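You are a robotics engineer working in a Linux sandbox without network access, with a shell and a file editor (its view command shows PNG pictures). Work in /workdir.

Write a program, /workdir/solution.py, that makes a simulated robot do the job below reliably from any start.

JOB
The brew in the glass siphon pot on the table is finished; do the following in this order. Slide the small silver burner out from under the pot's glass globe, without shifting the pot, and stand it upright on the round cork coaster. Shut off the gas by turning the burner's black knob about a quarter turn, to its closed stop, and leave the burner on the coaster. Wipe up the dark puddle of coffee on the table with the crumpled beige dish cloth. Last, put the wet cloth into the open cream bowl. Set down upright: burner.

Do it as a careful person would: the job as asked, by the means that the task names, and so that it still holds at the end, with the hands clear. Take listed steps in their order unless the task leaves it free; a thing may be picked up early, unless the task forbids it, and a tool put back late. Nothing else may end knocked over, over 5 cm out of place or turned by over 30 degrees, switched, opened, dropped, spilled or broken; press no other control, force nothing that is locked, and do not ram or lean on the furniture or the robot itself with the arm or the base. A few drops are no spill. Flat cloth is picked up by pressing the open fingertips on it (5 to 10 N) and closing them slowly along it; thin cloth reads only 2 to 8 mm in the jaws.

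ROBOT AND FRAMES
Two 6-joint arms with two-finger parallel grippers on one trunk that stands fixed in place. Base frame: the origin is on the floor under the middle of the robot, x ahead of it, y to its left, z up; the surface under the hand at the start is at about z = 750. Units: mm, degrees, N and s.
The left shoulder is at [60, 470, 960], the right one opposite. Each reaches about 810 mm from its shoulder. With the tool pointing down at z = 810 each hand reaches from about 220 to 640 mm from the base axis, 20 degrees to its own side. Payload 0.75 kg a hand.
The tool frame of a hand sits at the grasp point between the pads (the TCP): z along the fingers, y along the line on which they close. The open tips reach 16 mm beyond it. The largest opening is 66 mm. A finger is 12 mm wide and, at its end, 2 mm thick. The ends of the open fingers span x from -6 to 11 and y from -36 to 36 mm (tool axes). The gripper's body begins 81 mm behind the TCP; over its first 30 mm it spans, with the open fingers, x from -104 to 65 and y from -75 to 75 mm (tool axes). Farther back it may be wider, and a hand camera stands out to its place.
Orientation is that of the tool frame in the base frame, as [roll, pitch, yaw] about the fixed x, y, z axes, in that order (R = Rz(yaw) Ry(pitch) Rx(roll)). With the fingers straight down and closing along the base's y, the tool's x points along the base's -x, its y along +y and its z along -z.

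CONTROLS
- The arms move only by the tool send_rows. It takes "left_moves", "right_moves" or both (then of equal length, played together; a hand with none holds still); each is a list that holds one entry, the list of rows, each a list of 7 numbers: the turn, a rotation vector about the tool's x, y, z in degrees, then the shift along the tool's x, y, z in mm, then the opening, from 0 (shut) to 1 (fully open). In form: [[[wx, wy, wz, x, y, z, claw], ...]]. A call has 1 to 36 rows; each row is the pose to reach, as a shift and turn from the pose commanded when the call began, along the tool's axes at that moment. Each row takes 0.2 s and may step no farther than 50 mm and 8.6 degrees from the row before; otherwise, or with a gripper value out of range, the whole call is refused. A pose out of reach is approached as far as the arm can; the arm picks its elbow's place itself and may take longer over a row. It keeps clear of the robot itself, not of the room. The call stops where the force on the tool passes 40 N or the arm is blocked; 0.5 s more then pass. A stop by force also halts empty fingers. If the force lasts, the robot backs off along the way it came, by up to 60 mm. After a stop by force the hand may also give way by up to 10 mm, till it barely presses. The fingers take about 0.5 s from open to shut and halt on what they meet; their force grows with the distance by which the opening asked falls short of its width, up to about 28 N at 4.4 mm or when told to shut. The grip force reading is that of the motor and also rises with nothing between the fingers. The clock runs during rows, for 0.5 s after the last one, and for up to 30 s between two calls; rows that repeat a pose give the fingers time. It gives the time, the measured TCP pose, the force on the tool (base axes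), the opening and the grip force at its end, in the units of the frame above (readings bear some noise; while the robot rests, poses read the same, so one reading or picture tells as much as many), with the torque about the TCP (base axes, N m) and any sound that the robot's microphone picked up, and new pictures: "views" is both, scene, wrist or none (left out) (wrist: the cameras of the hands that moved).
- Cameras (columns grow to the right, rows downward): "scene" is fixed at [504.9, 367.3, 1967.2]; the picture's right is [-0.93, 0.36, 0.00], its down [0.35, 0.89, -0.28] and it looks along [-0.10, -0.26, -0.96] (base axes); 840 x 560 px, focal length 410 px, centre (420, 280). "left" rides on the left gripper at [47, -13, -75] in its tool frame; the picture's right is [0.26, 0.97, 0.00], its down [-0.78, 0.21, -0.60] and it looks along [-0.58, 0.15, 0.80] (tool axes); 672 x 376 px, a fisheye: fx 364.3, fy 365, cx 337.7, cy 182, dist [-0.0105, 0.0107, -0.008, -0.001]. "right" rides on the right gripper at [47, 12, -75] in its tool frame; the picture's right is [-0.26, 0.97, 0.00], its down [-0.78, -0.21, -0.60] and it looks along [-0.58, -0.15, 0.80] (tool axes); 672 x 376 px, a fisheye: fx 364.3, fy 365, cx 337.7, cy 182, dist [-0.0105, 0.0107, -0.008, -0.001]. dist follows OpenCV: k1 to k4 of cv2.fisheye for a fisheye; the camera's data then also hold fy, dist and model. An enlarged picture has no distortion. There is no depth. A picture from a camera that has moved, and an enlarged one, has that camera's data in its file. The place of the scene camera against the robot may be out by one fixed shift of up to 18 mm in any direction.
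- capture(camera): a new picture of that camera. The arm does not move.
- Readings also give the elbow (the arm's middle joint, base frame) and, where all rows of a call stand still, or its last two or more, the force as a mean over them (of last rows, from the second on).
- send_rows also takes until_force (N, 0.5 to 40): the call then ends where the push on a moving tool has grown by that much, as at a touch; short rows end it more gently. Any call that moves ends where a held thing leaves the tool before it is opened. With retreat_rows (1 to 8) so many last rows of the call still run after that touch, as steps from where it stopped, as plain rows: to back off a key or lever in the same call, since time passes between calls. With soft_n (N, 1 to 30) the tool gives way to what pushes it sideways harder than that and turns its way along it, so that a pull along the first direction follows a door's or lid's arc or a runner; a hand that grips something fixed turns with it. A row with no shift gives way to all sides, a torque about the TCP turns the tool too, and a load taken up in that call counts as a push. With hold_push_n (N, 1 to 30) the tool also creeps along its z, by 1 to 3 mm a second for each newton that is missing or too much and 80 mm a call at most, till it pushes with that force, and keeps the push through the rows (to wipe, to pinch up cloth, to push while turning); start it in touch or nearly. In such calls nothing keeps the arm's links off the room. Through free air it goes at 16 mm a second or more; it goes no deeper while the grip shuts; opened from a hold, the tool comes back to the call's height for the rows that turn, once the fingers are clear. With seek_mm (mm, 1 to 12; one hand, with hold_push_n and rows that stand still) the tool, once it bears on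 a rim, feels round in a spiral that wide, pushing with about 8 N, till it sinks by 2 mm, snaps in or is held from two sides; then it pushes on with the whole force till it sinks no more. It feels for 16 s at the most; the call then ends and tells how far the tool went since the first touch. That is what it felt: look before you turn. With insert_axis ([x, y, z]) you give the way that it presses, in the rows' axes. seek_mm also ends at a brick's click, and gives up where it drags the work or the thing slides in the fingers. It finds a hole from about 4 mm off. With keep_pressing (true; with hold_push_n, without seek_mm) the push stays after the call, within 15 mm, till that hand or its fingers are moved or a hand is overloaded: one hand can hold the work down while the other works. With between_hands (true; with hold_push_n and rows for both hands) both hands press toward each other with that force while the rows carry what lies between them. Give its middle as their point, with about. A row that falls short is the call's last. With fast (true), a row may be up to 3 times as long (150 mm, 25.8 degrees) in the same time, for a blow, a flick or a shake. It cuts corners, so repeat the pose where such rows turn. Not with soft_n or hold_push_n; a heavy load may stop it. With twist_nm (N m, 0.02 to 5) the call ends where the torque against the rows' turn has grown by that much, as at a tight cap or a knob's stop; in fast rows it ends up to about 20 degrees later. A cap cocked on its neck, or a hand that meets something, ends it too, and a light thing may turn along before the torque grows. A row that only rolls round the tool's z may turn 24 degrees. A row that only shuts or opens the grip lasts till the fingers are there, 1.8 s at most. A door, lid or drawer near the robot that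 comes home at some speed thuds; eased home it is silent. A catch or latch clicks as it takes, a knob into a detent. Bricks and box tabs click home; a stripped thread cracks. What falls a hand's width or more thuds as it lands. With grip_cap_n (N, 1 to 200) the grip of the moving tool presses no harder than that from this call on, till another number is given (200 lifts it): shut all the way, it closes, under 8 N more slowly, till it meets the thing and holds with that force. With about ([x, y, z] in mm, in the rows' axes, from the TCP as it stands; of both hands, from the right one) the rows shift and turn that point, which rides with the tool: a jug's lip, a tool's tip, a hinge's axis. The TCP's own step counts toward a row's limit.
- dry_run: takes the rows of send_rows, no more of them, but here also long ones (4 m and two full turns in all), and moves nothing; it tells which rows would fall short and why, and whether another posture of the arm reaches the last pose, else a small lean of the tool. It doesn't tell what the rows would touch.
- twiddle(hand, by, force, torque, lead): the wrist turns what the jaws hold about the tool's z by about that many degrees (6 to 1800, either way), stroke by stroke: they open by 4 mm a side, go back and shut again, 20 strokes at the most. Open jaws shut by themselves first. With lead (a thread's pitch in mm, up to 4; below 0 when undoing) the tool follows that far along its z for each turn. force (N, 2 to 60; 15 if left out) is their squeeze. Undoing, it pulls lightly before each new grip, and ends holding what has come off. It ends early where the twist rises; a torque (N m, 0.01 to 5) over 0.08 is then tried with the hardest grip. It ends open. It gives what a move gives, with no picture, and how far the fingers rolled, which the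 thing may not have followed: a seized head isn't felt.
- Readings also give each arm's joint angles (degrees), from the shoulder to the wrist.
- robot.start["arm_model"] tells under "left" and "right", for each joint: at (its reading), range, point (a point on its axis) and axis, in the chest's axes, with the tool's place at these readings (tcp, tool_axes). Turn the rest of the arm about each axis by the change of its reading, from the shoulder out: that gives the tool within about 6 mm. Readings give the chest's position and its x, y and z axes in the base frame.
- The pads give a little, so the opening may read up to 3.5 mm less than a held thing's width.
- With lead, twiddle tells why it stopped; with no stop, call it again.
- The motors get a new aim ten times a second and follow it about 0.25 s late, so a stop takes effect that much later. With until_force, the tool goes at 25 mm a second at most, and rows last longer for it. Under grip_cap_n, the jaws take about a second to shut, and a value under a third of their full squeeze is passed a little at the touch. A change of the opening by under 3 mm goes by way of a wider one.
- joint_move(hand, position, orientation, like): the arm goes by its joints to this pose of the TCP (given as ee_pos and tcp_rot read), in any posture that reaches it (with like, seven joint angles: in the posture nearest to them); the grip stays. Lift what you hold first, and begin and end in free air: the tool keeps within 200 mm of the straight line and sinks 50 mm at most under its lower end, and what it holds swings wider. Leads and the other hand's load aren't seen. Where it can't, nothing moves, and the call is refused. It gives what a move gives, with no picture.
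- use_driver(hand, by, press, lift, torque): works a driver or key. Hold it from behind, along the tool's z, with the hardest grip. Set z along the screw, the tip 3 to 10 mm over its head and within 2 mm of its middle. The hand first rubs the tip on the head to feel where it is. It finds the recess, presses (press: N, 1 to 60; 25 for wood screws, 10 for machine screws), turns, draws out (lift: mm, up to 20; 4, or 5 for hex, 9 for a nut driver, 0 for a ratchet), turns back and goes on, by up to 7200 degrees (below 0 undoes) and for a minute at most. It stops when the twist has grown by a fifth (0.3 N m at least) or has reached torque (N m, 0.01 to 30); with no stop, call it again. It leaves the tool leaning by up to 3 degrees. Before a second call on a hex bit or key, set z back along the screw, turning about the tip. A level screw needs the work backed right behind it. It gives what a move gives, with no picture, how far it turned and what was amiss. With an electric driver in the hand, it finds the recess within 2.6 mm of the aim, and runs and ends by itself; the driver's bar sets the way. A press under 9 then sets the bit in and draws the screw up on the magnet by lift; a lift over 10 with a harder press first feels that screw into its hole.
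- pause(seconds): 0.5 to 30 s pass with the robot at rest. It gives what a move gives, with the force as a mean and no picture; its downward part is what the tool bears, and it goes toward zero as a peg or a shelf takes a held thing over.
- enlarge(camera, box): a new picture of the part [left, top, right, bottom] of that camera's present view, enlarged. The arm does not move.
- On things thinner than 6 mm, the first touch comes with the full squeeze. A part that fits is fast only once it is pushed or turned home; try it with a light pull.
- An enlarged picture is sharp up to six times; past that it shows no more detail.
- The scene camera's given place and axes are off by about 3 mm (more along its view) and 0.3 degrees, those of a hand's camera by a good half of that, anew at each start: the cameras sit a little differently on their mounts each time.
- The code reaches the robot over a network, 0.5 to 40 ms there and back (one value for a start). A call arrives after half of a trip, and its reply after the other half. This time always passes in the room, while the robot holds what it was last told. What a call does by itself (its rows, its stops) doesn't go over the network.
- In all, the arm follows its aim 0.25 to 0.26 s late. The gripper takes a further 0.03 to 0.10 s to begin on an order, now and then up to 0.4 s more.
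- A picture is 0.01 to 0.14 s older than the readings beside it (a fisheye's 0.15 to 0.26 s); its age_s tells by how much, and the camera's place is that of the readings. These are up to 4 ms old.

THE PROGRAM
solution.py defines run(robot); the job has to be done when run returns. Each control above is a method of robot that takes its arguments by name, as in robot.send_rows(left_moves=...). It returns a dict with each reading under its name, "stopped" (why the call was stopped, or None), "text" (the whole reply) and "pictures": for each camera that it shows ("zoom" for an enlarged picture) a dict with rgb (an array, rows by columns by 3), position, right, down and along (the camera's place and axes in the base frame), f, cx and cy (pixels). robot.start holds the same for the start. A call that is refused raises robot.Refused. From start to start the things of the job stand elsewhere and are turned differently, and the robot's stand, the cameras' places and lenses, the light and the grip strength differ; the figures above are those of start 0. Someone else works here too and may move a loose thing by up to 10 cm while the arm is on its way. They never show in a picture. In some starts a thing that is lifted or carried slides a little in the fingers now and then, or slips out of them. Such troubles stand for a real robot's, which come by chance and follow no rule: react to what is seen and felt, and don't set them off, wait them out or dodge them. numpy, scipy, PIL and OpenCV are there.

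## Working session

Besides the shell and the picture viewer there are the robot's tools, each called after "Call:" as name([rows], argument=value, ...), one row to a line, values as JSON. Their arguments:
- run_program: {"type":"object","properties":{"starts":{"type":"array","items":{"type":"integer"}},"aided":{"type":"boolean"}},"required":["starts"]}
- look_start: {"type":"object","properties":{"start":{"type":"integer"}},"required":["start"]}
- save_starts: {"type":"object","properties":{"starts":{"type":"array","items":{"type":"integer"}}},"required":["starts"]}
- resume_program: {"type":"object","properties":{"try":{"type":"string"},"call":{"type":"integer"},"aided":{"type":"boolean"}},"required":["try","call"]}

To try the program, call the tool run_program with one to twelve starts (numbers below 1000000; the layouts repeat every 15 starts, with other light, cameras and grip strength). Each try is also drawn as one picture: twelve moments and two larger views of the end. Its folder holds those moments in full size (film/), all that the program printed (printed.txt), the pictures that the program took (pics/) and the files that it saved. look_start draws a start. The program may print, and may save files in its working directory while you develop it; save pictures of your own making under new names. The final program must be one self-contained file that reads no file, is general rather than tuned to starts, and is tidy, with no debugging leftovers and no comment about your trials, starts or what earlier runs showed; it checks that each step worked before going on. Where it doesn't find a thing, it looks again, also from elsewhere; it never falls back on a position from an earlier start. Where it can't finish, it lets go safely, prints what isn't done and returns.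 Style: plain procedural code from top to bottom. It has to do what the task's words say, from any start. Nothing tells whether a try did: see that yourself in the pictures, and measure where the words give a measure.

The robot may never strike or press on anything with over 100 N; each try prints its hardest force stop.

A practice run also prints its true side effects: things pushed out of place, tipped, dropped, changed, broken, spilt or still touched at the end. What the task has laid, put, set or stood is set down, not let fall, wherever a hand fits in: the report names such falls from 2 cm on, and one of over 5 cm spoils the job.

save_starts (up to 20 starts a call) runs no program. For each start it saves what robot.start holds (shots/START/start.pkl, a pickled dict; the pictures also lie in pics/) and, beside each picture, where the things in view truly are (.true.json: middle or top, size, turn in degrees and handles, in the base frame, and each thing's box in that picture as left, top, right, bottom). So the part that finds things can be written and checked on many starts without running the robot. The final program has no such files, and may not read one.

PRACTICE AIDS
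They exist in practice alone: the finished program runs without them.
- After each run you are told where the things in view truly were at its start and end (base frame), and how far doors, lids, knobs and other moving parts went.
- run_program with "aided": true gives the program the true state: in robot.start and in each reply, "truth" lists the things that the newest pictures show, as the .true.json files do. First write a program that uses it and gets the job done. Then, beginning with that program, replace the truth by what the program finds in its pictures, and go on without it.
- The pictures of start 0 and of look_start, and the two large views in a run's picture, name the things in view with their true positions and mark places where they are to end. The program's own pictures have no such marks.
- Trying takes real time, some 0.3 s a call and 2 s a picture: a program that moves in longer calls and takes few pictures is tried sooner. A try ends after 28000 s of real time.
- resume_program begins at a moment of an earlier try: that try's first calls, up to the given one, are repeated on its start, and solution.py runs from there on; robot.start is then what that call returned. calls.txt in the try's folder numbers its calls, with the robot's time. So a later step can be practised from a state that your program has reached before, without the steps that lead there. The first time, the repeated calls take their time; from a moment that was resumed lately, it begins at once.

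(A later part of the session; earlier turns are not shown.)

Call:
run_program(starts=[0], aided=true)

```text
start 0: the program ran to its end; ended at 57 s after 44 calls; force stops 0; side effects: none; picture: runs/007_start0/film.png
truly, at the start (base frame, mm): butane burner middle [530.0, 30.0, 792.0], turned -180.0 degrees; coaster middle [347.0, -11.0, 753.0], turned -107.0 degrees; gas knob middle [530.0, 67.0, 789.0], turned to 90.0 degrees (shut 0.0, open 120.0); beige dish cloth middle [496.0, 389.0, 761.0], its own corners [[521.0, 366.0, 753.0], [459.0, 255.0, 754.0], [369.0, 473.0, 754.0], [605.0, 488.0, 755.0]], 68% lying open; cream waste bowl middle [405.0, 573.0, 784.0], turned 5.0 degrees; glass brewing chamber middle [530.0, 30.0, 979.0], turned 180.0 degrees; paper towel middle [421.0, -233.0, 753.0], its own corners [[538.0, -204.0, 752.0], [342.0, -155.0, 760.0], [311.0, -265.0, 751.0], [514.0, -315.0, 751.0]], 93% lying open; bamboo stirring paddle middle [477.0, -246.0, 772.0], turned 142.0 degrees; black chamber stand middle [438.0, -264.0, 786.0], turned -180.0 degrees; igniter button middle [530.0, -3.0, 795.0], slid to -0.0 (shut 0.0, open 4.0); black coffee scoop middle [370.0, -330.0, 756.0], turned 142.0 degrees; glass siphon pot middle [554.0, 30.0, 850.0], turned 180.0 degrees; smoked plastic grounds cup middle [259.0, -321.0, 778.0], turned 172.0 degrees
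truly, at the end (base frame, mm): butane burner middle [348.0, -10.0, 798.0], turned -180.0 degrees; coaster middle [346.0, -12.0, 753.0], turned -107.0 degrees; gas knob middle [348.0, 27.0, 795.0], turned to 90.0 degrees (shut 0.0, open 120.0); beige dish cloth middle [496.0, 389.0, 761.0], its own corners [[521.0, 366.0, 753.0], [459.0, 255.0, 754.0], [369.0, 473.0, 754.0], [605.0, 488.0, 755.0]], 68% lying open; cream waste bowl middle [405.0, 573.0, 784.0], turned 5.0 degrees; igniter button middle [348.0, -43.0, 801.0], slid to -0.0 (shut 0.0, open 4.0); glass siphon pot middle [554.0, 30.0, 850.0], turned -180.0 degrees; glass brewing chamber middle [530.0, 30.0, 979.0], turned -180.0 degrees; paper towel middle [421.0, -233.0, 753.0], its own corners [[538.0, -204.0, 752.0], [342.0, -155.0, 760.0], [311.0, -265.0, 751.0], [514.0, -315.0, 751.0]], 93% lying open; bamboo stirring paddle middle [477.0, -246.0, 772.0], turned 142.0 degrees; black chamber stand middle [438.0, -264.0, 786.0], turned -180.0 degrees; smoked plastic grounds cup middle [259.0, -321.0, 778.0], turned 172.0 degrees; black coffee scoop middle [370.0, -330.0, 756.0], turned 142.0 degrees
truly, parts that move: gas knob turns from 0 (shut) to 120 (open) degrees: 90 at the start, 90 to 90 on the way, 90 at the end; igniter button slides from 0 (shut) to 4 (open) mm: -0 at the start, -0 to -0 on the way, -0 at the end
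.2  57.3  79.5  17.8 -39.8 -12.3] None
see 4 right q 0.66 [524.2  41.8 747.7] [-0.7  0.7 -1.3] head in tool [ 0.3 -0.4  7.1] pot [-0.4 -0.9  0. ]
err [-0.4 -0.7 -0. ] t 24.9 right [518.3  37.6 825.9] aim-p [ 2.3  5.1 11.3] [ 1.1 -1.1 -0. ] F [-9.5, -12.6, 8.7] op 65.9 0.0 q [ 53.6  57.5  78.   31.5 -40.3 -21.8] None
see 5 right q 0.61 [525.2  42.5 748.8] [-0.2  0.2 -3.9] head in tool [-0.8  0.3  8.8] pot [-0.2 -0.6  0. ]
 t 29.6 right [518.4  39.  826.3] aim-p [ 2.2  3.7 10.9] [ 1.1 -0.9  0.1] F [-9.4, -11.5, 7.9] op 25.1 17.6 q [ 53.7  57.6  77.7  31.9 -40.5 -22.2] None
see 6 right q 0.64 [522.5  42.5 748. ] [-0.4  1.4 -3.3] head in tool [0.7 0.  7.4] pot [ 0.3 -1.2 -0. ]
[-0.3  0.5  2.6] t 35.6 right [518.1  39.5 828.9] aim-p [ 7.6  6.4 43.7] [ 3.  -3.1 -0.2] F [-6.5, -7.7, -7.5] op 25.1 18.6 q [ 53.7  57.2  77.8  31.9 -40.  -21.9] None
[ 2.3 -2.3 -2.6] t 37.0 right [512.7  36.7 826.7] aim-p [-0.1  6.7 35.6] [ 2.5 -2.   0.2] F [14.6, 16.9, -12.6] op 25.1 17.9 q [ 54.2  56.8  79.3  32.5 -41.2 -22.4] None
[-0.3 -2.5 -3.6] t 38.7 right [500.1  36.5 826.7] aim-p [ 0.7  8.3 38.3] [ 2.7 -2.2  0.4] F [14.3, 16.8, -14.3] op 25.1 18.3 q [ 55.4  55.8  81.7  33.2 -42.8 -22.1] None
[-2.   1.  -5.5] t 40.4 right [486.4  40.  826.8] aim-p [ 2.5  6.4 42.6] [ 3.  -2.6  0.1] F [14.0, 16.5, -16.7] op 25.1 18.5 q [ 56.8  54.9  83.4  34.4 -43.5 -22.5] None
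[-0.9  0.  -2.6] t 42.4 right [472.5  39.  833.7] aim-p [ 2.4  6.1 42. ] [ 3.3 -2.4  0.1] F [11.9, 16.6, -15.1] op 25.1 17.9 q [ 58.2  53.   86.3  35.5 -45.2 -22.9] None
[ 0.1 -0.9 -2. ] t 44.2 right [458.5  38.1 838.3] aim-p [ 1.6  6.4 40.6] [ 3.2 -2.2  0.1] F [11.7, 15.7, -15.8] op 25.1 18.6 q [ 59.6  51.4  89.1  36.6 -46.7 -22.7] None
[-0.4  0.2 -1. ] t 46.7 right [428.   39.2 841.3] aim-p [ 1.6  5.7 37.9] [ 3.  -1.9  0.2] F [9.1, 14.8, -16.3] op 25.1 17.9 q [ 63.1  49.4  93.2  39.7 -50.  -23.3] None
{'left': array([[0., 0., 0., 0., 0., 0.],
       [0., 0., 0., 0., 0., 0.]]), 'right': array([[ 0.1, -1. , -0.3, -0.1, -0.1,  0.3],
       [-0.1,  0.1, -0. , -0.5, -0.3,  0. ]])}
 t 49.1 right [335.9  -1.6 840.9] aim-p [-0.1  4.9 28.9] [ 3.2 -1.1  0.3] F [5.8, 12.7, -16.8] op 25.1 17.9 q [ 72.8  42.3 111.9  45.3 -61.8 -18.5] None
 t 53.2 right [335.   -1.5 832.3] aim-p [ 0.7 -2.7 -2.5] [-1.   0.1 -0.2] F [1.2, 3.7, 4.7] op 25.1 18.2 q [ 72.9  44.  111.5  44.5 -63.1 -17. ] None
 t 55.0 right [334.9  -3.5 828.1] aim-p [ 0.8 -0.7  1.7] [ 0.1 -0.1 -0.3] F [0.5, 4.6, 3.1] op 65.9 0.0 q [ 72.8  44.1 111.8  44.5 -62.6 -17.6] None
```

```bash
cd /workdir; ls; ls dev runs; wc -l dev/*.py; cat dev/core.py
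```

```text
dev
pics
runs
shots
solution.py
start0
summ.py
dev:
c1.py
c2.py
core.py
dbg.py
e1.py
e2.py
e3.py
e4.py
e5.py
f1.py
f2.py
fit0.py
h1.py
h2.py
h3.py
k1.py
kin.py
lib0.py
m1.py
mont.py
shape.pkl
vis.py

runs:
002_start0
003_start0
004_start0
005_start21
005_start5
007_start0
   14 dev/c1.py
   31 dev/c2.py
  192 dev/core.py
   20 dev/dbg.py
   17 dev/e1.py
   21 dev/e2.py
   18 dev/e3.py
   21 dev/e4.py
   40 dev/e5.py
   32 dev/f1.py
   27 dev/f2.py
   86 dev/fit0.py
   19 dev/h1.py
   11 dev/h2.py
   22 dev/h3.py
   11 dev/k1.py
   20 dev/kin.py
   56 dev/lib0.py
   13 dev/m1.py
   14 dev/mont.py
  295 dev/vis.py
  980 total
import numpy as np
import cv2
from scipy.ndimage import map_coordinates
from scipy.optimize import least_squares
from scipy.spatial import ConvexHull
from scipy.spatial.transform import Rotation

TABLE = 750.0
JOINTS = [0, 1, 3, 4, 5, 6]
UP = np.array([0.0, 0.0, 1.0])
state = {}


class GiveUp(Exception):
    """The job cannot be carried on."""


# ---------------------------------------------------------------- geometry

def turn(vector):
    """Rotation matrix of a rotation vector in degrees."""
    return Rotation.from_rotvec(np.asarray(vector, float), degrees=True).as_matrix()


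def turn_vector(R):
    return Rotation.from_matrix(R).as_rotvec(degrees=True)


def level(heading):
    """Horizontal unit vector."""
    return np.array([np.cos(np.radians(heading)), np.sin(np.radians(heading)), 0.0])


def heading_of(v):
    return np.degrees(np.arctan2(v[1], v[0]))


def wrap(angle):
    return (angle + 180.0) % 360.0 - 180.0


def at_height(p, z):
    return np.array([p[0], p[1], z], float)


def tool_axes(heading, pitch):
    """Fingers along the heading, pitched down, closing level, with the camera underneath."""
    z = level(heading) * np.cos(np.radians(pitch)) - UP * np.sin(np.radians(pitch))
    y = level(heading + 90)
    return np.column_stack([np.cross(y, z), y, z])


# ---------------------------------------------------------------- arms

def call(name, **arguments):
    reply = getattr(state["robot"], name)(**arguments)
    if "left_ee_pos" in reply:
        state["reading"] = reply
    return reply


def reading(hand, name):
    return np.array(state["reading"][hand + "_" + name], float)


def pose(hand):
    R = Rotation.from_euler("xyz", reading(hand, "tcp_rot"), degrees=True).as_matrix()
    return reading(hand, "ee_pos"), R


def forward(hand, q):
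    """Tool place and axes at these joint angles, with a point and the axis of each joint."""
    model = state["model"][hand]
    R, t, points, axes = np.eye(3), np.zeros(3), [], []
    for i in JOINTS:
        axis = np.array(model["axis"][i]) / np.linalg.norm(model["axis"][i])
        point = np.array(model["point"][i])
        points.append(R @ point + t)
        axes.append(R @ axis)
        Q = turn(axis * (q[i] - model["at"][i]))
        t, R = t + R @ (point - Q @ point), R @ Q
    tool = Rotation.from_matrix(R @ np.array(model["tool_axes"]).T).as_matrix()
    return R @ model["tcp"] + t + state["chest"], tool, np.array(points) + state["chest"], np.array(axes)


def inverse(hand, p, R, seed):
    """Joint angles near the seed for a tool pose, and by how much (mm) they miss it."""
    q, limits = np.array(seed, float), np.array(state["model"][hand]["range"])
    for _ in range(60):
        p1, R1, points, axes = forward(hand, q)
        miss = np.r_[p - p1, 200 * np.radians(turn_vector(R @ R1.T))]
        if np.linalg.norm(miss) < 0.03:
            break
        J = np.r_[np.cross(axes, p1 - points).T, 200 * axes.T]
        step = np.degrees(np.linalg.solve(J.T @ J + 25 * np.eye(6), J.T @ miss))
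        q[JOINTS] += step * min(1.0, 20 / np.abs(step).max())
        q = np.clip(q, limits[:, 0], limits[:, 1])
    return q, np.linalg.norm(miss)


def send(hand, poses, grip=None, **options):
    """Command a row of absolute poses, and keep track of the pose that was commanded last."""
    if grip is not None:
        state["grip"][hand] = grip
    reply = None
    for first in range(0, len(poses), 36):
        p0, R0 = state["aim"][hand]
        part = poses[first:first + 36]
        rows = [[*map(float, turn_vector(R0.T @ R)), *map(float, R0.T @ (p - p0)), float(state["grip"][hand])]
                for p, R in part]
        reply = call("send_rows", **{hand + "_moves": [rows]}, **options)
        state["aim"][hand] = part[-1]
        if reply["stopped"]:
            state["aim"][hand] = pose(hand)
            break
    return reply


def line(start, end, mm=40.0, degrees=8.0):
    (p0, R0), (p1, R1) = start, end
    w = turn_vector(R1 @ R0.T)
    n = int(max(1, np.ceil(np.linalg.norm(p1 - p0) / mm), np.ceil(np.linalg.norm(w) / degrees)))
    return [(p0 + (p1 - p0) * i / n, turn(w * i / n) @ R0) for i in range(1, n + 1)]


def move(hand, p, R, grip=None, mm=40.0, degrees=8.0, **options):
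    return send(hand, line(state["aim"][hand], (np.array(p, float), R), mm, degrees), grip, **options)


def friction_leads(hand, q):
    """How far (degrees) each joint's aim has to lead before it turns backward (row 0) or forward (row 1)."""
    points = forward(hand, q)[2]
    lever = np.linalg.norm((points[4] - points[1])[:2]) / 1000
    return np.array([[-0.2, -5.0 * lever, -0.8, -0.3, -0.3, -0.3], [0.2, -0.6 * lever, 0.15, 0.3, 0.35, 0.3]])


def joints(hand):
    return inverse(hand, *pose(hand), reading(hand, "joint angles"))[0]


def glide(hand, poses, grip=None, rest=1, **options):
    """Take the tool itself through these poses, with each joint's aim leading by what its friction swallows."""
    q = joints(hand)
    lead = (inverse(hand, *state["aim"][hand], q)[0] - q)[JOINTS]
    settled, way, aims = q[JOINTS], np.zeros(6, int), [state["aim"][hand]]
    for k, (p, R) in enumerate(poses):
        before, (q, miss) = q, inverse(hand, p, R, q)
        if miss > 3:
            raise GiveUp("the %s arm cannot reach %s" % (hand, np.round(p)))
        moving = np.abs(q[JOINTS] - settled) > [0.05, 0.05, 0.08, 0.2, 0.12, 0.3]
        way = np.where(moving, np.sign(q[JOINTS] - settled), way)
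        settled = np.where(moving, q[JOINTS], settled)
        leads = friction_leads(hand, q) + state["learnt"][hand]
        lead = np.where(way > 0, leads[1], np.where(way < 0, leads[0], lead))
        for angles in [before, q] if k == 0 else [q]:
            led = angles.copy()
            led[JOINTS] += lead
            aims += line(aims[-1], forward(hand, led)[:2], 48.0, 8.4)
    reply = send(hand, aims[1:] + aims[-1:] * rest, grip, **options)
    if not reply["stopped"] and rest:
        short = np.clip((q - joints(hand))[JOINTS], -0.6, 0.6) * [0.7, 0.9, 0.8, 0.5, 0.6, 0.5]
        learnt = state["learnt"][hand] + np.array([way < 0, way > 0]) * short
        state["learnt"][hand] = np.clip(learnt, -1, 1) if np.isfinite(learnt).all() else state["learnt"][hand]
    return reply


def steer(hand, p, R, grip=None, mm=30.0, degrees=6.0, within=None, **options):
    """A straight move of the tool itself; with `within`, it is repeated until the tool is that near."""
    p = np.array(p, float)
    for _ in range(6):
        reply = glide(hand, line(pose(hand), (p, R), mm, degrees), grip, **options)
        if reply["stopped"] or within is None or np.linalg.norm(pose(hand)[0] - p) < within:
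            break
    return reply


def swing_to(hand, p, R, seed):
    """Change posture by the joints, in free air."""
    q, _ = inverse(hand, p, R, seed)
    call("joint_move", hand=hand, position=[float(v) for v in p], like=[float(v) for v in q],
         orientation=[float(v) for v in Rotation.from_matrix(R).as_euler("xyz", degrees=True)])
    state["aim"][hand] = (np.array(p, float), R)


def begin(robot):
    state.update(robot=robot, reading=robot.start, model=robot.start["arm_model"],
                 chest=np.array(robot.start["chest position"], float), grip={"left": 1.0, "right": 1.0},
                 lens=dict(robot.start["pictures"]), mount={"left": np.zeros(3), "right": np.zeros(3)})
    state["aim"] = {hand: pose(hand) for hand in ("left", "right")}
    state["first pose"] = dict(state["aim"])
    state["learnt"] = {hand: np.zeros((2, 6)) for hand in ("left", "right")}
```

```bash
cd /workdir; cat dev/vis.py; cat dev/dbg.py; cat dev/e5.py
```

```text
# ---------------------------------------------------------------- cameras

def camera_axes(picture):
    return Rotation.from_matrix(np.array([picture["right"], picture["down"], picture["along"]], float)).as_matrix()


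def project(picture, points):
    d = (np.asarray(points, float) - picture["position"]) @ camera_axes(picture).T
    centre = np.array([picture["cx"], picture["cy"]])
    if picture.get("model") != "fisheye":
        return centre + picture["f"] * d[..., :2] / np.maximum(d[..., 2:], 1e-3)
    r = np.linalg.norm(d[..., :2], axis=-1, keepdims=True) + 1e-9
    angle = np.arctan2(r, d[..., 2:])
    bent = angle * (1 + sum(k * angle ** (2 * i + 2) for i, k in enumerate(picture["dist"])))
    return centre + d[..., :2] / r * bent * [picture["f"], picture["fy"]]


def softened(picture, sigma):
    """Colours with the exposure evened out and the shadows lifted, for finding edges."""
    rgb = picture["rgb"].astype(np.float32)
    rgb *= 160.0 / max(np.percentile(rgb.max(axis=2), 90), 20.0)
    return cv2.GaussianBlur(np.sqrt(rgb + 10), (0, 0), sigma)


def sample(image, uv):
    uv = np.asarray(uv, np.float32) - 0.5
    flat = uv.reshape(len(uv), -1, 2)
    values = cv2.remap(image, flat[..., 0], flat[..., 1], cv2.INTER_LINEAR, borderMode=cv2.BORDER_REPLICATE)
    return values.reshape(uv.shape[:-1] + image.shape[2:])


def nearest_edges(image, uv, normals, reach):
    """The strongest edge along each normal, and its strength."""
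    steps = np.arange(-reach - 1, reach + 1.1)
    across = uv[:, None] + normals[:, None] * steps[:, None]
    sideways = normals[:, None, ::-1] * [1, -1]
    values = np.mean([sample(image, across + k * sideways) for k in (-4, -2, 0, 2, 4)], axis=0)
    slope, steps = np.linalg.norm(values[:, 2:] - values[:, :-2], axis=-1), steps[1:-1]
    best = np.argmax(np.sqrt(slope) * np.exp(-0.5 * (steps / reach) ** 2), axis=1).clip(1, len(steps) - 2)
    a, b, c = (slope[np.arange(len(best)), best + k] for k in (-1, 0, 1))
    offset = steps[best] + np.clip(0.5 * (a - c) / np.minimum(a - 2 * b + c, -1e-6), -1, 1)
    return uv + normals * offset[:, None], b


def edge_maps(picture, sigma, hidden=None):
    """For twelve directions, how clearly each pixel lies on an edge with that normal; one pixel of border."""
    image = softened(picture, sigma)
    gx, gy = (cv2.Sobel(image, -1, *order) * sigma / 8 for order in ((1, 0), (0, 1)))
    xx, xy, yy = (gx * gx).sum(axis=2), (gx * gy).sum(axis=2), (gy * gy).sum(axis=2)
    maps = []
    for a in np.arange(12) * np.pi / 12:
        across = np.maximum(xx * np.cos(a) ** 2 + xy * np.sin(2 * a) + yy * np.sin(a) ** 2, 0)
        clear = np.sqrt(across) - 2 * np.sqrt(np.maximum(xx + yy - across, 0))
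        maps.append(np.sqrt(np.clip(clear - 0.03, 0, 0.6)))
    maps = np.array(maps, np.float32)
    if hidden is not None:
        maps[:, hidden > 0] = maps.mean()
    return np.pad(maps, ((0, 0), (1, 1), (1, 1)), constant_values=maps.mean())


def edge_score(maps, uv, normals):
    """Mean edge evidence at outline points uv[..., n, 2]."""
    which = np.round(np.arctan2(normals[..., 1], normals[..., 0]) / np.pi * 12).astype(int) % 12
    at = (uv + 1).astype(int)
    return maps[which, at[..., 1].clip(0, maps.shape[1] - 1), at[..., 0].clip(0, maps.shape[2] - 1)].mean(axis=-1)


def in_view(picture, uv, margin=4):
    height, width = picture["rgb"].shape[:2]
    return (uv > margin).all(axis=-1) & (uv < [width - margin, height - margin]).all(axis=-1)


def present_view(camera):
    """The camera's data as it stands now, without a new picture."""
    view = dict(state["lens"][camera])
    if camera != "scene":
        (p0, R0), (p, R) = state["first pose"][camera], pose(camera)
        view["position"] = p + R @ (R0.T @ (view["position"] - p0) + state["mount"][camera])
        view["right"], view["down"], view["along"] = camera_axes(view) @ R0 @ R.T
    return view


def close_up(camera, points):
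    """An enlarged picture that covers these points, as far as the camera sees them."""
    view = present_view(camera)
    height, width = view["rgb"].shape[:2]
    uv = project(view, points)
    size = np.clip(np.ptp(uv, axis=0), 90, [width, height])
    corner = np.clip((uv.min(axis=0) + uv.max(axis=0) - size) / 2, 0, [width, height] - size)
    picture = call("enlarge", camera=camera, box=[int(v) for v in np.r_[corner, corner + size]])["pictures"]["zoom"]
    if camera != "scene":
        picture["position"] = view["position"]
    return picture


def ball(centre, radius):
    corners = np.stack(np.meshgrid(*[[-1, 0, 1]] * 3), axis=-1).reshape(-1, 3)
    return centre + radius * corners / np.maximum(np.linalg.norm(corners, axis=1), 1)[:, None]


# A finger's corners in the tool frame, y counted outward from its pad.
FINGER = np.array([(-1.5, 0, 16.2), (8.25, 0, 16.2), (8.25, 2.2, 16.2), (-1.5, 2.2, 16.2), (-16, 4, -25), (13.3, 14.2, -10),
                   (-27, 7, -52), (-24, 26, -45), (19, 5, -35), (19, 24, -35), (29, 7, -48), (29, 27, -46)])


def fingers(hand):
    """The corners of both fingers in the base frame."""
    p, R = pose(hand)
    half = float(reading(hand, "opening")) / 2
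    return [((FINGER + [0, half, 0]) * [1, side, 1]) @ R.T + p for side in (1, -1)]


def finger_mask(picture, hand):
    mask = np.zeros(picture["rgb"].shape[:2], np.uint8)
    for corners in fingers(hand):
        points = np.concatenate([corners[:4].mean(axis=0) * (1 - s) + corners * s for s in (0.5, 0.75, 1.0)])
        points = points[(points - picture["position"]) @ camera_axes(picture)[2] > 12]
        cv2.fillConvexPoly(mask, cv2.convexHull(project(picture, points).astype(np.int32)), 1)
    return cv2.dilate(mask, np.ones((13, 13), np.uint8))


def calibrate_camera(hand):
    """Find where the hand's camera sits on its mount, from the edges of the open fingers."""
    ends = np.array([[corners[a] + (corners[b] - corners[a]) * (s + d) for d in (0, 0.01)] for corners in fingers(hand)
                     for a, b, shares in ((0, 4, np.linspace(0.03, 0.9, 30)), (0, 1, np.linspace(0.15, 0.85, 14)),
                                          (2, 5, np.linspace(0.05, 0.9, 22))) for s in shares])
    picture = close_up(hand, np.concatenate([ball(end, 5) for end in ends[::4, 0]]))
    along = np.diff(project(picture, ends), axis=1)[:, 0]
    normals = along[:, ::-1] * [1, -1] / np.linalg.norm(along, axis=1)[:, None]
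    grid = np.stack(np.meshgrid(*[np.arange(-6, 6.1, 0.6)] * 3), axis=-1).reshape(-1, 3)
    shift = grid[edge_score(edge_maps(picture, 2.0), project(picture, ends[:, 0] - grid[:, None]), normals).argmax()]
    image = softened(picture, 1.0)
    for reach in (6, 4, 3):
        seen, strength = nearest_edges(image, project(picture, ends[:, 0] - shift), normals, reach)
        fit = least_squares(lambda x: ((project(picture, ends[:, 0] - x) - seen) * normals).sum(axis=1)
                            * np.minimum(strength, 1), shift, loss="cauchy", f_scale=reach / 4)
        shift = fit.x
    if np.mean((np.abs(fit.fun) < 1.5) & (strength > 0.4)) < 0.6:
        return False
    state["mount"][hand] = state["mount"][hand] + pose(hand)[1].T @ shift
    return True


# ---------------------------------------------------------------- the burner and the pot in a hand's camera

# Round parts as (origin, axis, [(height, radius), ...]), from the middle of the burner's foot; the knob points along y.
BURNER = {
    "ring": ((0, 0, 0), 2, [(2.0, 41.5), (5.5, 41.5)]),
    "body": ((0, 0, 0), 2, [(5.5, 40.2), (16, 39.4), (27, 36.3), (36.7, 31.5)]),
    "cap": ((0, 0, 0), 2, [(36.7, 31.5), (44, 27.6), (49.5, 22), (52.3, 17)]),
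    "stem": ((0, 0, 0), 2, [(51, 5.2), (73, 5.2)]),
    "head": ((0, 0, 0), 2, [(72, 8), (74.7, 13), (78.3, 13), (80.7, 11.5)]),
    "knob": ((0, 0, 39), 1, [(30.6, 7.8), (41.5, 7.9), (43, 6.8)]),
    "igniter": ((0, -33.3, 0), 2, [(40.2, 5.9), (49, 5.9), (49.8, 5.2)]),
    "socket": ((0, -33.3, 0), 2, [(20, 7.5), (40.2, 7.5)]),
}
POT = {
    "globe": ((0, 0, 0), 2, [(137.6 + 47.7 * np.sin(a), 47.7 * np.cos(a)) for a in np.radians(np.linspace(-88, 20, 19))]),
}
# The heights of a part between which its outline is a real edge.
REAL_EDGE = {"ring": (0, 3), "body": (8, 34), "globe": (0, 150), "socket": (24, 39)}


def part_vertices(part):
    origin, axis, profile = part
    angles = np.arange(48) * np.pi / 24
    h, r = np.repeat(np.array(profile, float), 48, axis=0).T
    a, b = r * np.tile(np.cos(angles), len(profile)), r * np.tile(np.sin(angles), len(profile))
    return np.column_stack([a, b, h] if axis == 2 else [a, h, b]) + origin


def within_part(part, points, margin):
    origin, axis, profile = part
    d = points - origin
    h = d[..., axis]
    radius = np.interp(h, *np.array(profile, float).T, left=-1, right=-1)
    return (radius > 0) & ((d ** 2).sum(axis=-1) - h ** 2 < (radius + margin) ** 2)


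def outline(picture, bodies, spacing, hidden=None):
    """Points on the visible outlines of bodies [(parts, place, axes), ...]: in their body, its index, normals, part."""
    found = []
    for index, (parts, p, R) in enumerate(bodies):
        for name, part in parts.items():
            vertices = part_vertices(part)
            uv = project(picture, vertices @ R.T + p)
            hull = ConvexHull(uv).vertices
            hull = np.r_[hull, hull[0]]
            run = np.r_[0, np.cumsum(np.linalg.norm(np.diff(uv[hull], axis=0), axis=1))]
            marks = np.arange(0, min(run[-1], 4000), spacing)
            i = np.searchsorted(run, marks, "right") - 1
            share = ((marks - run[i]) / (run[i + 1] - run[i]))[:, None]
            points = vertices[hull[i]] * (1 - share) + vertices[hull[i + 1]] * share
            along = uv[hull[i + 1]] - uv[hull[i]]
            normals = along[:, ::-1] * [1, -1] / np.linalg.norm(along, axis=1)[:, None]
            world = points @ R.T + p
            sight = picture["position"] - world
            sight /= np.linalg.norm(sight, axis=1)[:, None]
            rays = world[:, None] + sight[:, None] * np.r_[0:10:1.0, 10:130:3.0][:, None]
            low, high = REAL_EDGE.get(name, (-1e3, 1e3))
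            keep = in_view(picture, project(picture, world)) & (points[:, 2] > low) & (points[:, 2] < high)
            for other_parts, other_p, other_R in bodies:
                for other, shape in other_parts.items():
                    if other != name:
                        margin = -0.4 if (name, other) == ("cap", "body") else 0.3
                        keep &= ~within_part(shape, (rays - other_p) @ other_R, margin).any(axis=1)
            if hidden is not None:
                keep &= sample(hidden, project(picture, world)[:, None])[:, 0] == 0
            found += [(x, index, n, name) for x, n in zip(points[keep], normals[keep])]
    if len(found) < 30:
        return None
    return [np.array(column) for column in zip(*found)]


def placed(bodies, points, index):
    return np.einsum("nij,nj->ni", np.array([b[2] for b in bodies])[index], points) + np.array([b[1] for b in bodies])[index]


def nudged(bodies, x):
    """All bodies turned by x[:3] and shifted by x[3:6]; the pot also slides on the table by x[6:8]."""
    pivot, Q = bodies[0][1] + bodies[0][2] @ [0, 0, 55], turn(x[:3])
    result = []
    for k, (parts, p, R) in enumerate(bodies):
        if k and len(x) > 6:
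            p = p + R @ [x[6], x[7], 0]
        result.append((parts, pivot + Q @ (p - pivot) + x[3:6], Q @ R))
    return result


def line_of_sight(picture, bodies):
    """Direction from the camera to the burner, and pixels per mm there."""
    sight = bodies[0][1] + bodies[0][2] @ [0, 0, 55] - picture["position"]
    return sight / np.linalg.norm(sight), picture["f"] / (sight @ camera_axes(picture)[2])


def rough_match(picture, maps, bodies, reach, step, rolls, depths, yaws):
    """Try shifts of up to reach mm with each roll, depth and yaw: [(score, bodies), ...], the best first."""
    sight, scale = line_of_sight(picture, bodies)
    grid = np.arange(-reach, reach + 0.01, step)
    shifts = np.stack(np.meshgrid(grid, grid), axis=-1).reshape(-1, 2)
    axes = camera_axes(picture)[:2]
    results = []
    for yaw in yaws:
        turned = nudged(bodies, np.r_[bodies[0][2][:, 2] * yaw, 0, 0, 0])
        edge = outline(picture, turned, 3.0 * scale)
        if edge is None:
            continue
        points, index, normals, _ = edge
        for roll in rolls:
            for depth in depths:
                trial = nudged(turned, np.r_[sight * roll, sight * depth])
                pixels = line_of_sight(picture, trial)[1]
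                score = edge_score(maps, project(picture, placed(trial, points, index)) + shifts[:, None] * pixels, normals)
                results.append((score.max(), nudged(trial, np.r_[0, 0, 0, shifts[score.argmax()] @ axes])))
    return sorted(results, key=lambda r: -r[0])


def fine_match(picture, image, bodies, upright, hidden, reaches=(2.0, 1.5, 1.2, 1.0, 0.8)):
    """Pull the outline onto the edges. Gives the bodies and the share of the burner's outline that lies on an edge."""
    scale = line_of_sight(picture, bodies)[1]
    for step, reach in enumerate(reaches):
        edge = outline(picture, bodies, 1.2 * scale, hidden)
        if edge is None:
            return bodies, 0.0
        points, index, normals, names = edge
        seen, strength = nearest_edges(image, project(picture, placed(bodies, points, index)), normals,
                                       max(2, round(reach * scale)))
        weight = np.minimum(strength / 0.8, 1) * np.where(index == 0, 1.0, 0.6)

        def misses(x):
            moved = nudged(bodies, x)
            off = ((project(picture, placed(moved, points, index)) - seen) * normals).sum(axis=1) / scale
            off = np.sign(off) * reach / 4 * np.sqrt(np.log1p((off * 4 / reach) ** 2))
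            return np.r_[off * weight, 0.1 * np.degrees(moved[0][2][:, 2] - upright), 0.02 * x[:6], 0.3 * x[6:]]

        size = 8 if len(bodies) > 1 and step >= 2 else 6
        bodies = nudged(bodies, least_squares(misses, np.zeros(size), max_nfev=12).x)
    telling = np.isin(names, ["cap", "knob", "head", "stem", "igniter"])
    uv = project(picture, placed(bodies, points, index))
    seen, strength = nearest_edges(image, uv, normals, max(4, round(2.5 * scale)))
    on_edge = (np.linalg.norm(seen - uv, axis=1) < max(1.0, 0.45 * scale)) & (strength > 0.25)
    return bodies, float(on_edge[telling].mean()) if telling.sum() > 20 else 0.0


def match(picture, bodies, reach, hidden=None, yaws=(0,)):
    """Find the bodies within about reach mm of where they are expected."""
    upright, scale = bodies[0][2][:, 2], line_of_sight(picture, bodies)[1]
    maps = edge_maps(picture, max(1.5, 0.7 * scale), hidden)
    depths = np.arange(-(reach // 10), reach // 10 + 1) * 9.0
    first = rough_match(picture, maps, bodies, reach, 1.5, (-6, -3, 0, 3, 6), depths, yaws)[:6]
    second = [rough_match(picture, maps, b, 2.1, 0.7, (-1.5, 0, 1.5), (-4, 0, 4), (-4, 0, 4))[:1] for _, b in first]
    image = softened(picture, 1.0)
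    fits = [fine_match(picture, image, b, upright, hidden) for _, b in sorted(sum(second, []), key=lambda r: -r[0])[:3]]
    return max(fits, key=lambda fit: fit[1], default=(bodies, 0.0))

import pickle
np.set_printoptions(precision=1, suppress=True, linewidth=200)
def show(hand,tag=''):
    r=state['reading']; p,R=pose(hand); pa,Ra=state['aim'][hand]
    print(tag,'t',r['t'],hand,p,'aim-p',pa-p,turn_vector(Ra@R.T),'F',r[hand+'_wrist_force'],'op',r[hand+'_opening'],r[hand+'_grip_force'],'q',reading(hand,'joint angles')[JOINTS],r['stopped'])
def dump(name,obj):
    pickle.dump(obj,open(name+'.pkl','wb'))
def truth(name):
    for t in state['reading'].get('truth',[]):
        if t['name']==name: return t
def overlay(z,bodies,hidden=None,gain=None):
    im=z['rgb'].astype(np.float32); im=np.clip(im*200/np.percentile(im.max(2),90),0,255).astype(np.uint8)
    e=outline(z,bodies,6,hidden)
    if e is not None:
        for u in project(z,placed(bodies,e[0],e[1])): cv2.circle(im,(int(u[0]),int(u[1])),1,(0,255,0),-1)
    return np.ascontiguousarray(im[::-1,::-1])
def sheet(ims,cols,size,name='pics/a.png'):
    ims=[cv2.resize(i,size,interpolation=cv2.INTER_AREA) for i in ims]
    while len(ims)%cols: ims.append(ims[0]*0)
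    cv2.imwrite(name,np.vstack([np.hstack(ims[i:i+cols]) for i in range(0,len(ims),cols)])[:,:,::-1])
N=[0]
def see(hand,bodies,reach,radius=62,h=62,yaws=(0,)):
    z=close_up(hand,ball(bodies[0][1]+h*UP,radius)); hid=finger_mask(z,hand)
    b,q=match(z,bodies,reach,hid,yaws); N[0]+=1
    dump(f'see{N[0]}',dict(z=z,b=b,b0=bodies,hid=hid,q=q)); cv2.imwrite(f'see{N[0]}.png',overlay(z,b,hid)[:,:,::-1])
    p,R=pose(hand)
    print('see',N[0],hand,'q %.2f'%q,b[0][1],turn_vector(b[0][2]),'head in tool',R.T@(b[0][1]+b[0][2]@[0,0,76.5]-p),'pot',b[-1][1]-b[0][1])
    return b
def snap(name,X,r=70,cam='left'):
    z=close_up(cam,ball(X,r)); im=z['rgb'] if cam=='scene' else z['rgb'][::-1,::-1]; cv2.imwrite(name+'.png',im[:,:,::-1])
def run(robot):
    begin(robot)
    B=at_height(truth('butane burner')['centre'],750); C=np.array(truth('coaster')['centre'])
    print(calibrate_camera('left'),calibrate_camera('right'),state['mount'])
    move('left',B+[-130,250,250],tool_axes(-45,80))
    move('left',B+[-40,190,130],tool_axes(-75,50))
    swing_to('right',B-230*level(35)+[0,0,200],tool_axes(35,20),[45,45,0,90,0,-40,0]); show('right')
    steer('right',B-115*level(35)+[0,0,90],tool_axes(35,22),rest=2); show('right')
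    b=see('right',[(BURNER,B,np.eye(3)),(POT,B,np.eye(3))],36,95,85)
    HEAD=np.array([0.5,0,8.])
    def grasp(b,back):
        R=b[0][2]@tool_axes(35,8); return b[0][1]+b[0][2]@([0,0,76.5]-back*level(35))-R@HEAD,R
    for back in (55,22,0,0):
        p,R=grasp(b,back); steer('right',p,R,mm=12,within=1.2,rest=2); show('right',f'err {pose("right")[0]-p}')
        b=see('right',b,6,55,75)
    snap('a1',B+[0,0,60])
    send('right',[state['aim']['right']]*8,0.0,grip_cap_n=20); show('right')
    b=see('right',b,6,55,75); snap('a2',B+[0,0,60])
    p,R=pose('right')
    steer('right',p+[0,0,3],R,within=1); show('right',f'{pose("right")[0]-p}'); snap('a3',B+[0,0,60])
    for s,h in ((8,3),(18,4),(30,6),(45,10),(60,14),(90,16)):
        steer('right',p+[-s,0,h],R,mm=4); show('right',f'{pose("right")[0]-p-[-s,0,h]}')
        if s in (30,90): snap(f'b{s}',B+[-s,0,60])
    print(state['learnt'])
    q=pose('right')[0]; snap('c',B+[-90,0,60],100,'scene')
    goal=p+at_height(C-B,16)
    steer('right',goal,R,mm=15,within=2); show('right'); snap('d',C+[0,0,60],100,'scene')
    steer('right',goal-[0,0,11],R,mm=3,within=1.5); show('right'); snap('e',C+[0,0,60])
    send('right',[state['aim']['right']]*5,1.0); show('right')
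    steer('right',goal-60*level(35)+[0,0,10],R,mm=15); snap('f',C+[0,0,60],100,'scene')
```

```bash
cd /workdir; ls runs/007_start0; head -c 6000 runs/007_start0/printed.txt; cat dev/mont.py
```

```text
a1.png
a2.png
a3.png
b30.png
b90.png
c.png
calls.txt
d.png
e.png
f.png
film
film.png
pics
printed.txt
see1.pkl
see1.png
see2.pkl
see2.png
see3.pkl
see3.png
see4.pkl
see4.png
see5.pkl
see5.png
see6.pkl
see6.png
solution.py
True True {'left': array([-1.1, -2.2, -0.4]), 'right': array([ 0.7, -1.7,  1.5])}
 t 7.4 right [ 341.9 -101.6  934.2] aim-p [-0.3 -0.3 15.8] [ 1.6 -1.2 -0.1] F [9.4, 11.8, -7.8] op 65.9 0.0 q [ 63.7   9.6 132.6  47.2 -37.5 -29.7] None
 t 9.5 right [436.2 -35.1 839.4] aim-p [3.1 2.5 6.9] [ 1.  -0.5 -0.3] F [-10.0, -10.7, 6.7] op 65.9 0.1 q [ 55.5  37.2 108.4  32.6 -36.5 -19.3] None
see 1 right q 0.68 [526.1  48.3 747.7] [ 0.8 -0.6  4.9] head in tool [-31.6  15.7 117.1] pot [-0.8 -0.6 -0. ]
err [ 0.  -0.2 -0.3] t 14.7 right [477.2   6.7 824.5] aim-p [3.9 2.6 9.5] [ 1.2 -1.  -0.2] F [-8.8, -10.4, 9.0] op 65.9 0.0 q [ 52.8  51.7  94.6  16.5 -50.1  -8.9] None
see 2 right q 0.55 [524.5  45.7 747.7] [0.1 0.  5.6] head in tool [-7.3 -0.7 60.8] pot [-1.4 -1.1 -0. ]
err [-0.4  0.2  0.2] t 17.7 right [501.5  26.4 825.9] aim-p [3.8 2.5 8.8] [ 0.8 -0.8  0.1] F [-12.0, -14.7, 7.5] op 65.9 0.0 q [ 51.6  54.5  86.1  15.9 -43.6 -10.4] None
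see 3 right q 0.51 [525.   43.5 747.8] [-0.1  0.   5.1] head in tool [-2.4 -2.2 29.1] pot [-0.6 -0.8  0. ]
err [ 0.4 -0.1 -0.4] t 21.9 right [519.5  38.5 825.5] aim-p [1.4 4.9 9.7] [ 0.9 -0.6  0.2] F [-11.7, -15.8, 9.1] op 65.9 0.1 q [ 51.2  57.3  79.5  17.8 -39.8 -12.3] None
see 4 right q 0.66 [524.2  41.8 747.7] [-0.7  0.7 -1.3] head in tool [ 0.3 -0.4  7.1] pot [-0.4 -0.9  0. ]
err [-0.4 -0.7 -0. ] t 24.9 right [518.3  37.6 825.9] aim-p [ 2.3  5.1 11.3] [ 1.1 -1.1 -0. ] F [-9.5, -12.6, 8.7] op 65.9 0.0 q [ 53.6  57.5  78.   31.5 -40.3 -21.8] None
see 5 right q 0.61 [525.2  42.5 748.8] [-0.2  0.2 -3.9] head in tool [-0.8  0.3  8.8] pot [-0.2 -0.6  0. ]
 t 29.6 right [518.4  39.  826.3] aim-p [ 2.2  3.7 10.9] [ 1.1 -0.9  0.1] F [-9.4, -11.5, 7.9] op 25.1 17.6 q [ 53.7  57.6  77.7  31.9 -40.5 -22.2] None
see 6 right q 0.64 [522.5  42.5 748. ] [-0.4  1.4 -3.3] head in tool [0.7 0.  7.4] pot [ 0.3 -1.2 -0. ]
[-0.3  0.5  2.6] t 35.6 right [518.1  39.5 828.9] aim-p [ 7.6  6.4 43.7] [ 3.  -3.1 -0.2] F [-6.5, -7.7, -7.5] op 25.1 18.6 q [ 53.7  57.2  77.8  31.9 -40.  -21.9] None
[ 2.3 -2.3 -2.6] t 37.0 right [512.7  36.7 826.7] aim-p [-0.1  6.7 35.6] [ 2.5 -2.   0.2] F [14.6, 16.9, -12.6] op 25.1 17.9 q [ 54.2  56.8  79.3  32.5 -41.2 -22.4] None
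[-0.3 -2.5 -3.6] t 38.7 right [500.1  36.5 826.7] aim-p [ 0.7  8.3 38.3] [ 2.7 -2.2  0.4] F [14.3, 16.8, -14.3] op 25.1 18.3 q [ 55.4  55.8  81.7  33.2 -42.8 -22.1] None
[-2.   1.  -5.5] t 40.4 right [486.4  40.  826.8] aim-p [ 2.5  6.4 42.6] [ 3.  -2.6  0.1] F [14.0, 16.5, -16.7] op 25.1 18.5 q [ 56.8  54.9  83.4  34.4 -43.5 -22.5] None
[-0.9  0.  -2.6] t 42.4 right [472.5  39.  833.7] aim-p [ 2.4  6.1 42. ] [ 3.3 -2.4  0.1] F [11.9, 16.6, -15.1] op 25.1 17.9 q [ 58.2  53.   86.3  35.5 -45.2 -22.9] None
[ 0.1 -0.9 -2. ] t 44.2 right [458.5  38.1 838.3] aim-p [ 1.6  6.4 40.6] [ 3.2 -2.2  0.1] F [11.7, 15.7, -15.8] op 25.1 18.6 q [ 59.6  51.4  89.1  36.6 -46.7 -22.7] None
[-0.4  0.2 -1. ] t 46.7 right [428.   39.2 841.3] aim-p [ 1.6  5.7 37.9] [ 3.  -1.9  0.2] F [9.1, 14.8, -16.3] op 25.1 17.9 q [ 63.1  49.4  93.2  39.7 -50.  -23.3] None
{'left': array([[0., 0., 0., 0., 0., 0.],
       [0., 0., 0., 0., 0., 0.]]), 'right': array([[ 0.1, -1. , -0.3, -0.1, -0.1,  0.3],
       [-0.1,  0.1, -0. , -0.5, -0.3,  0. ]])}
 t 49.1 right [335.9  -1.6 840.9] aim-p [-0.1  4.9 28.9] [ 3.2 -1.1  0.3] F [5.8, 12.7, -16.8] op 25.1 17.9 q [ 72.8  42.3 111.9  45.3 -61.8 -18.5] None
 t 53.2 right [335.   -1.5 832.3] aim-p [ 0.7 -2.7 -2.5] [-1.   0.1 -0.2] F [1.2, 3.7, 4.7] op 25.1 18.2 q [ 72.9  44.  111.5  44.5 -63.1 -17. ] None
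 t 55.0 right [334.9  -3.5 828.1] aim-p [ 0.8 -0.7  1.7] [ 0.1 -0.1 -0.3] F [0.5, 4.6, 3.1] op 65.9 0.0 q [ 72.8  44.1 111.8  44.5 -62.6 -17.6] None
import sys
from PIL import Image, ImageDraw
out=sys.argv[1]; cols=int(sys.argv[2]); sc=float(sys.argv[3]); fs=sys.argv[4:]
ims=[]
for f in fs:
    im=Image.open(f).convert('RGB')
    if f.endswith(('left.png','right.png')) : im=im.rotate(180)
    im=im.resize((int(im.width*sc),int(im.height*sc)),Image.LANCZOS)
    ImageDraw.Draw(im).text((3,3),'/'.join(f.split('/')[-3::2]),fill=(0,255,0))
    ims.append(im)
w=max(i.width for i in ims); h=max(i.height for i in ims)
M=Image.new('RGB',(w*cols,h*((len(ims)+cols-1)//cols)))
for i,im in enumerate(ims): M.paste(im,((i%cols)*w,(i//cols)*h))
M.save(out)
```

View /workdir/start0/pics/000_scene.png

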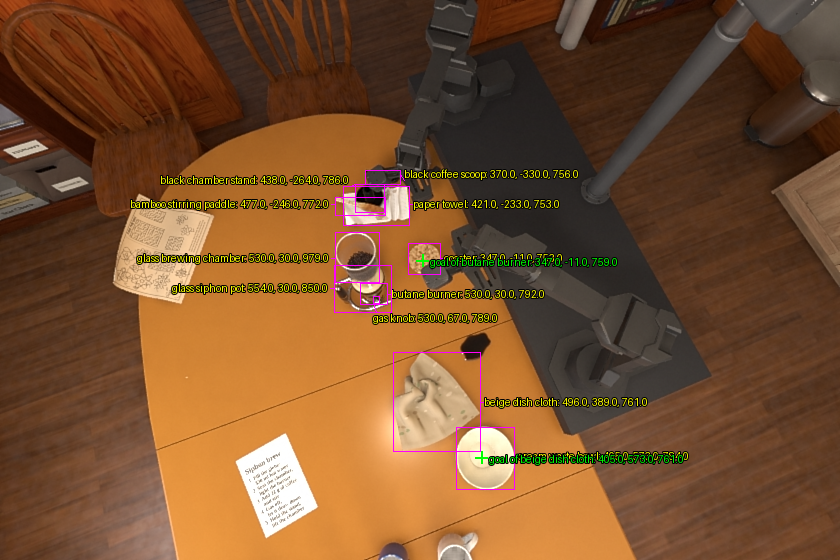

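```bash
cd /workdir; r=runs/007_start0; python3 dev/mont.py pics/a.png 4 0.6 $r/see1.png $r/see2.png $r/see4.png $r/see6.png $r/a1.png $r/a3.png $r/b30.png $r/b90.png $r/e.png $r/c.png $r/d.png $r/f.png
```

```text
(no output)
```

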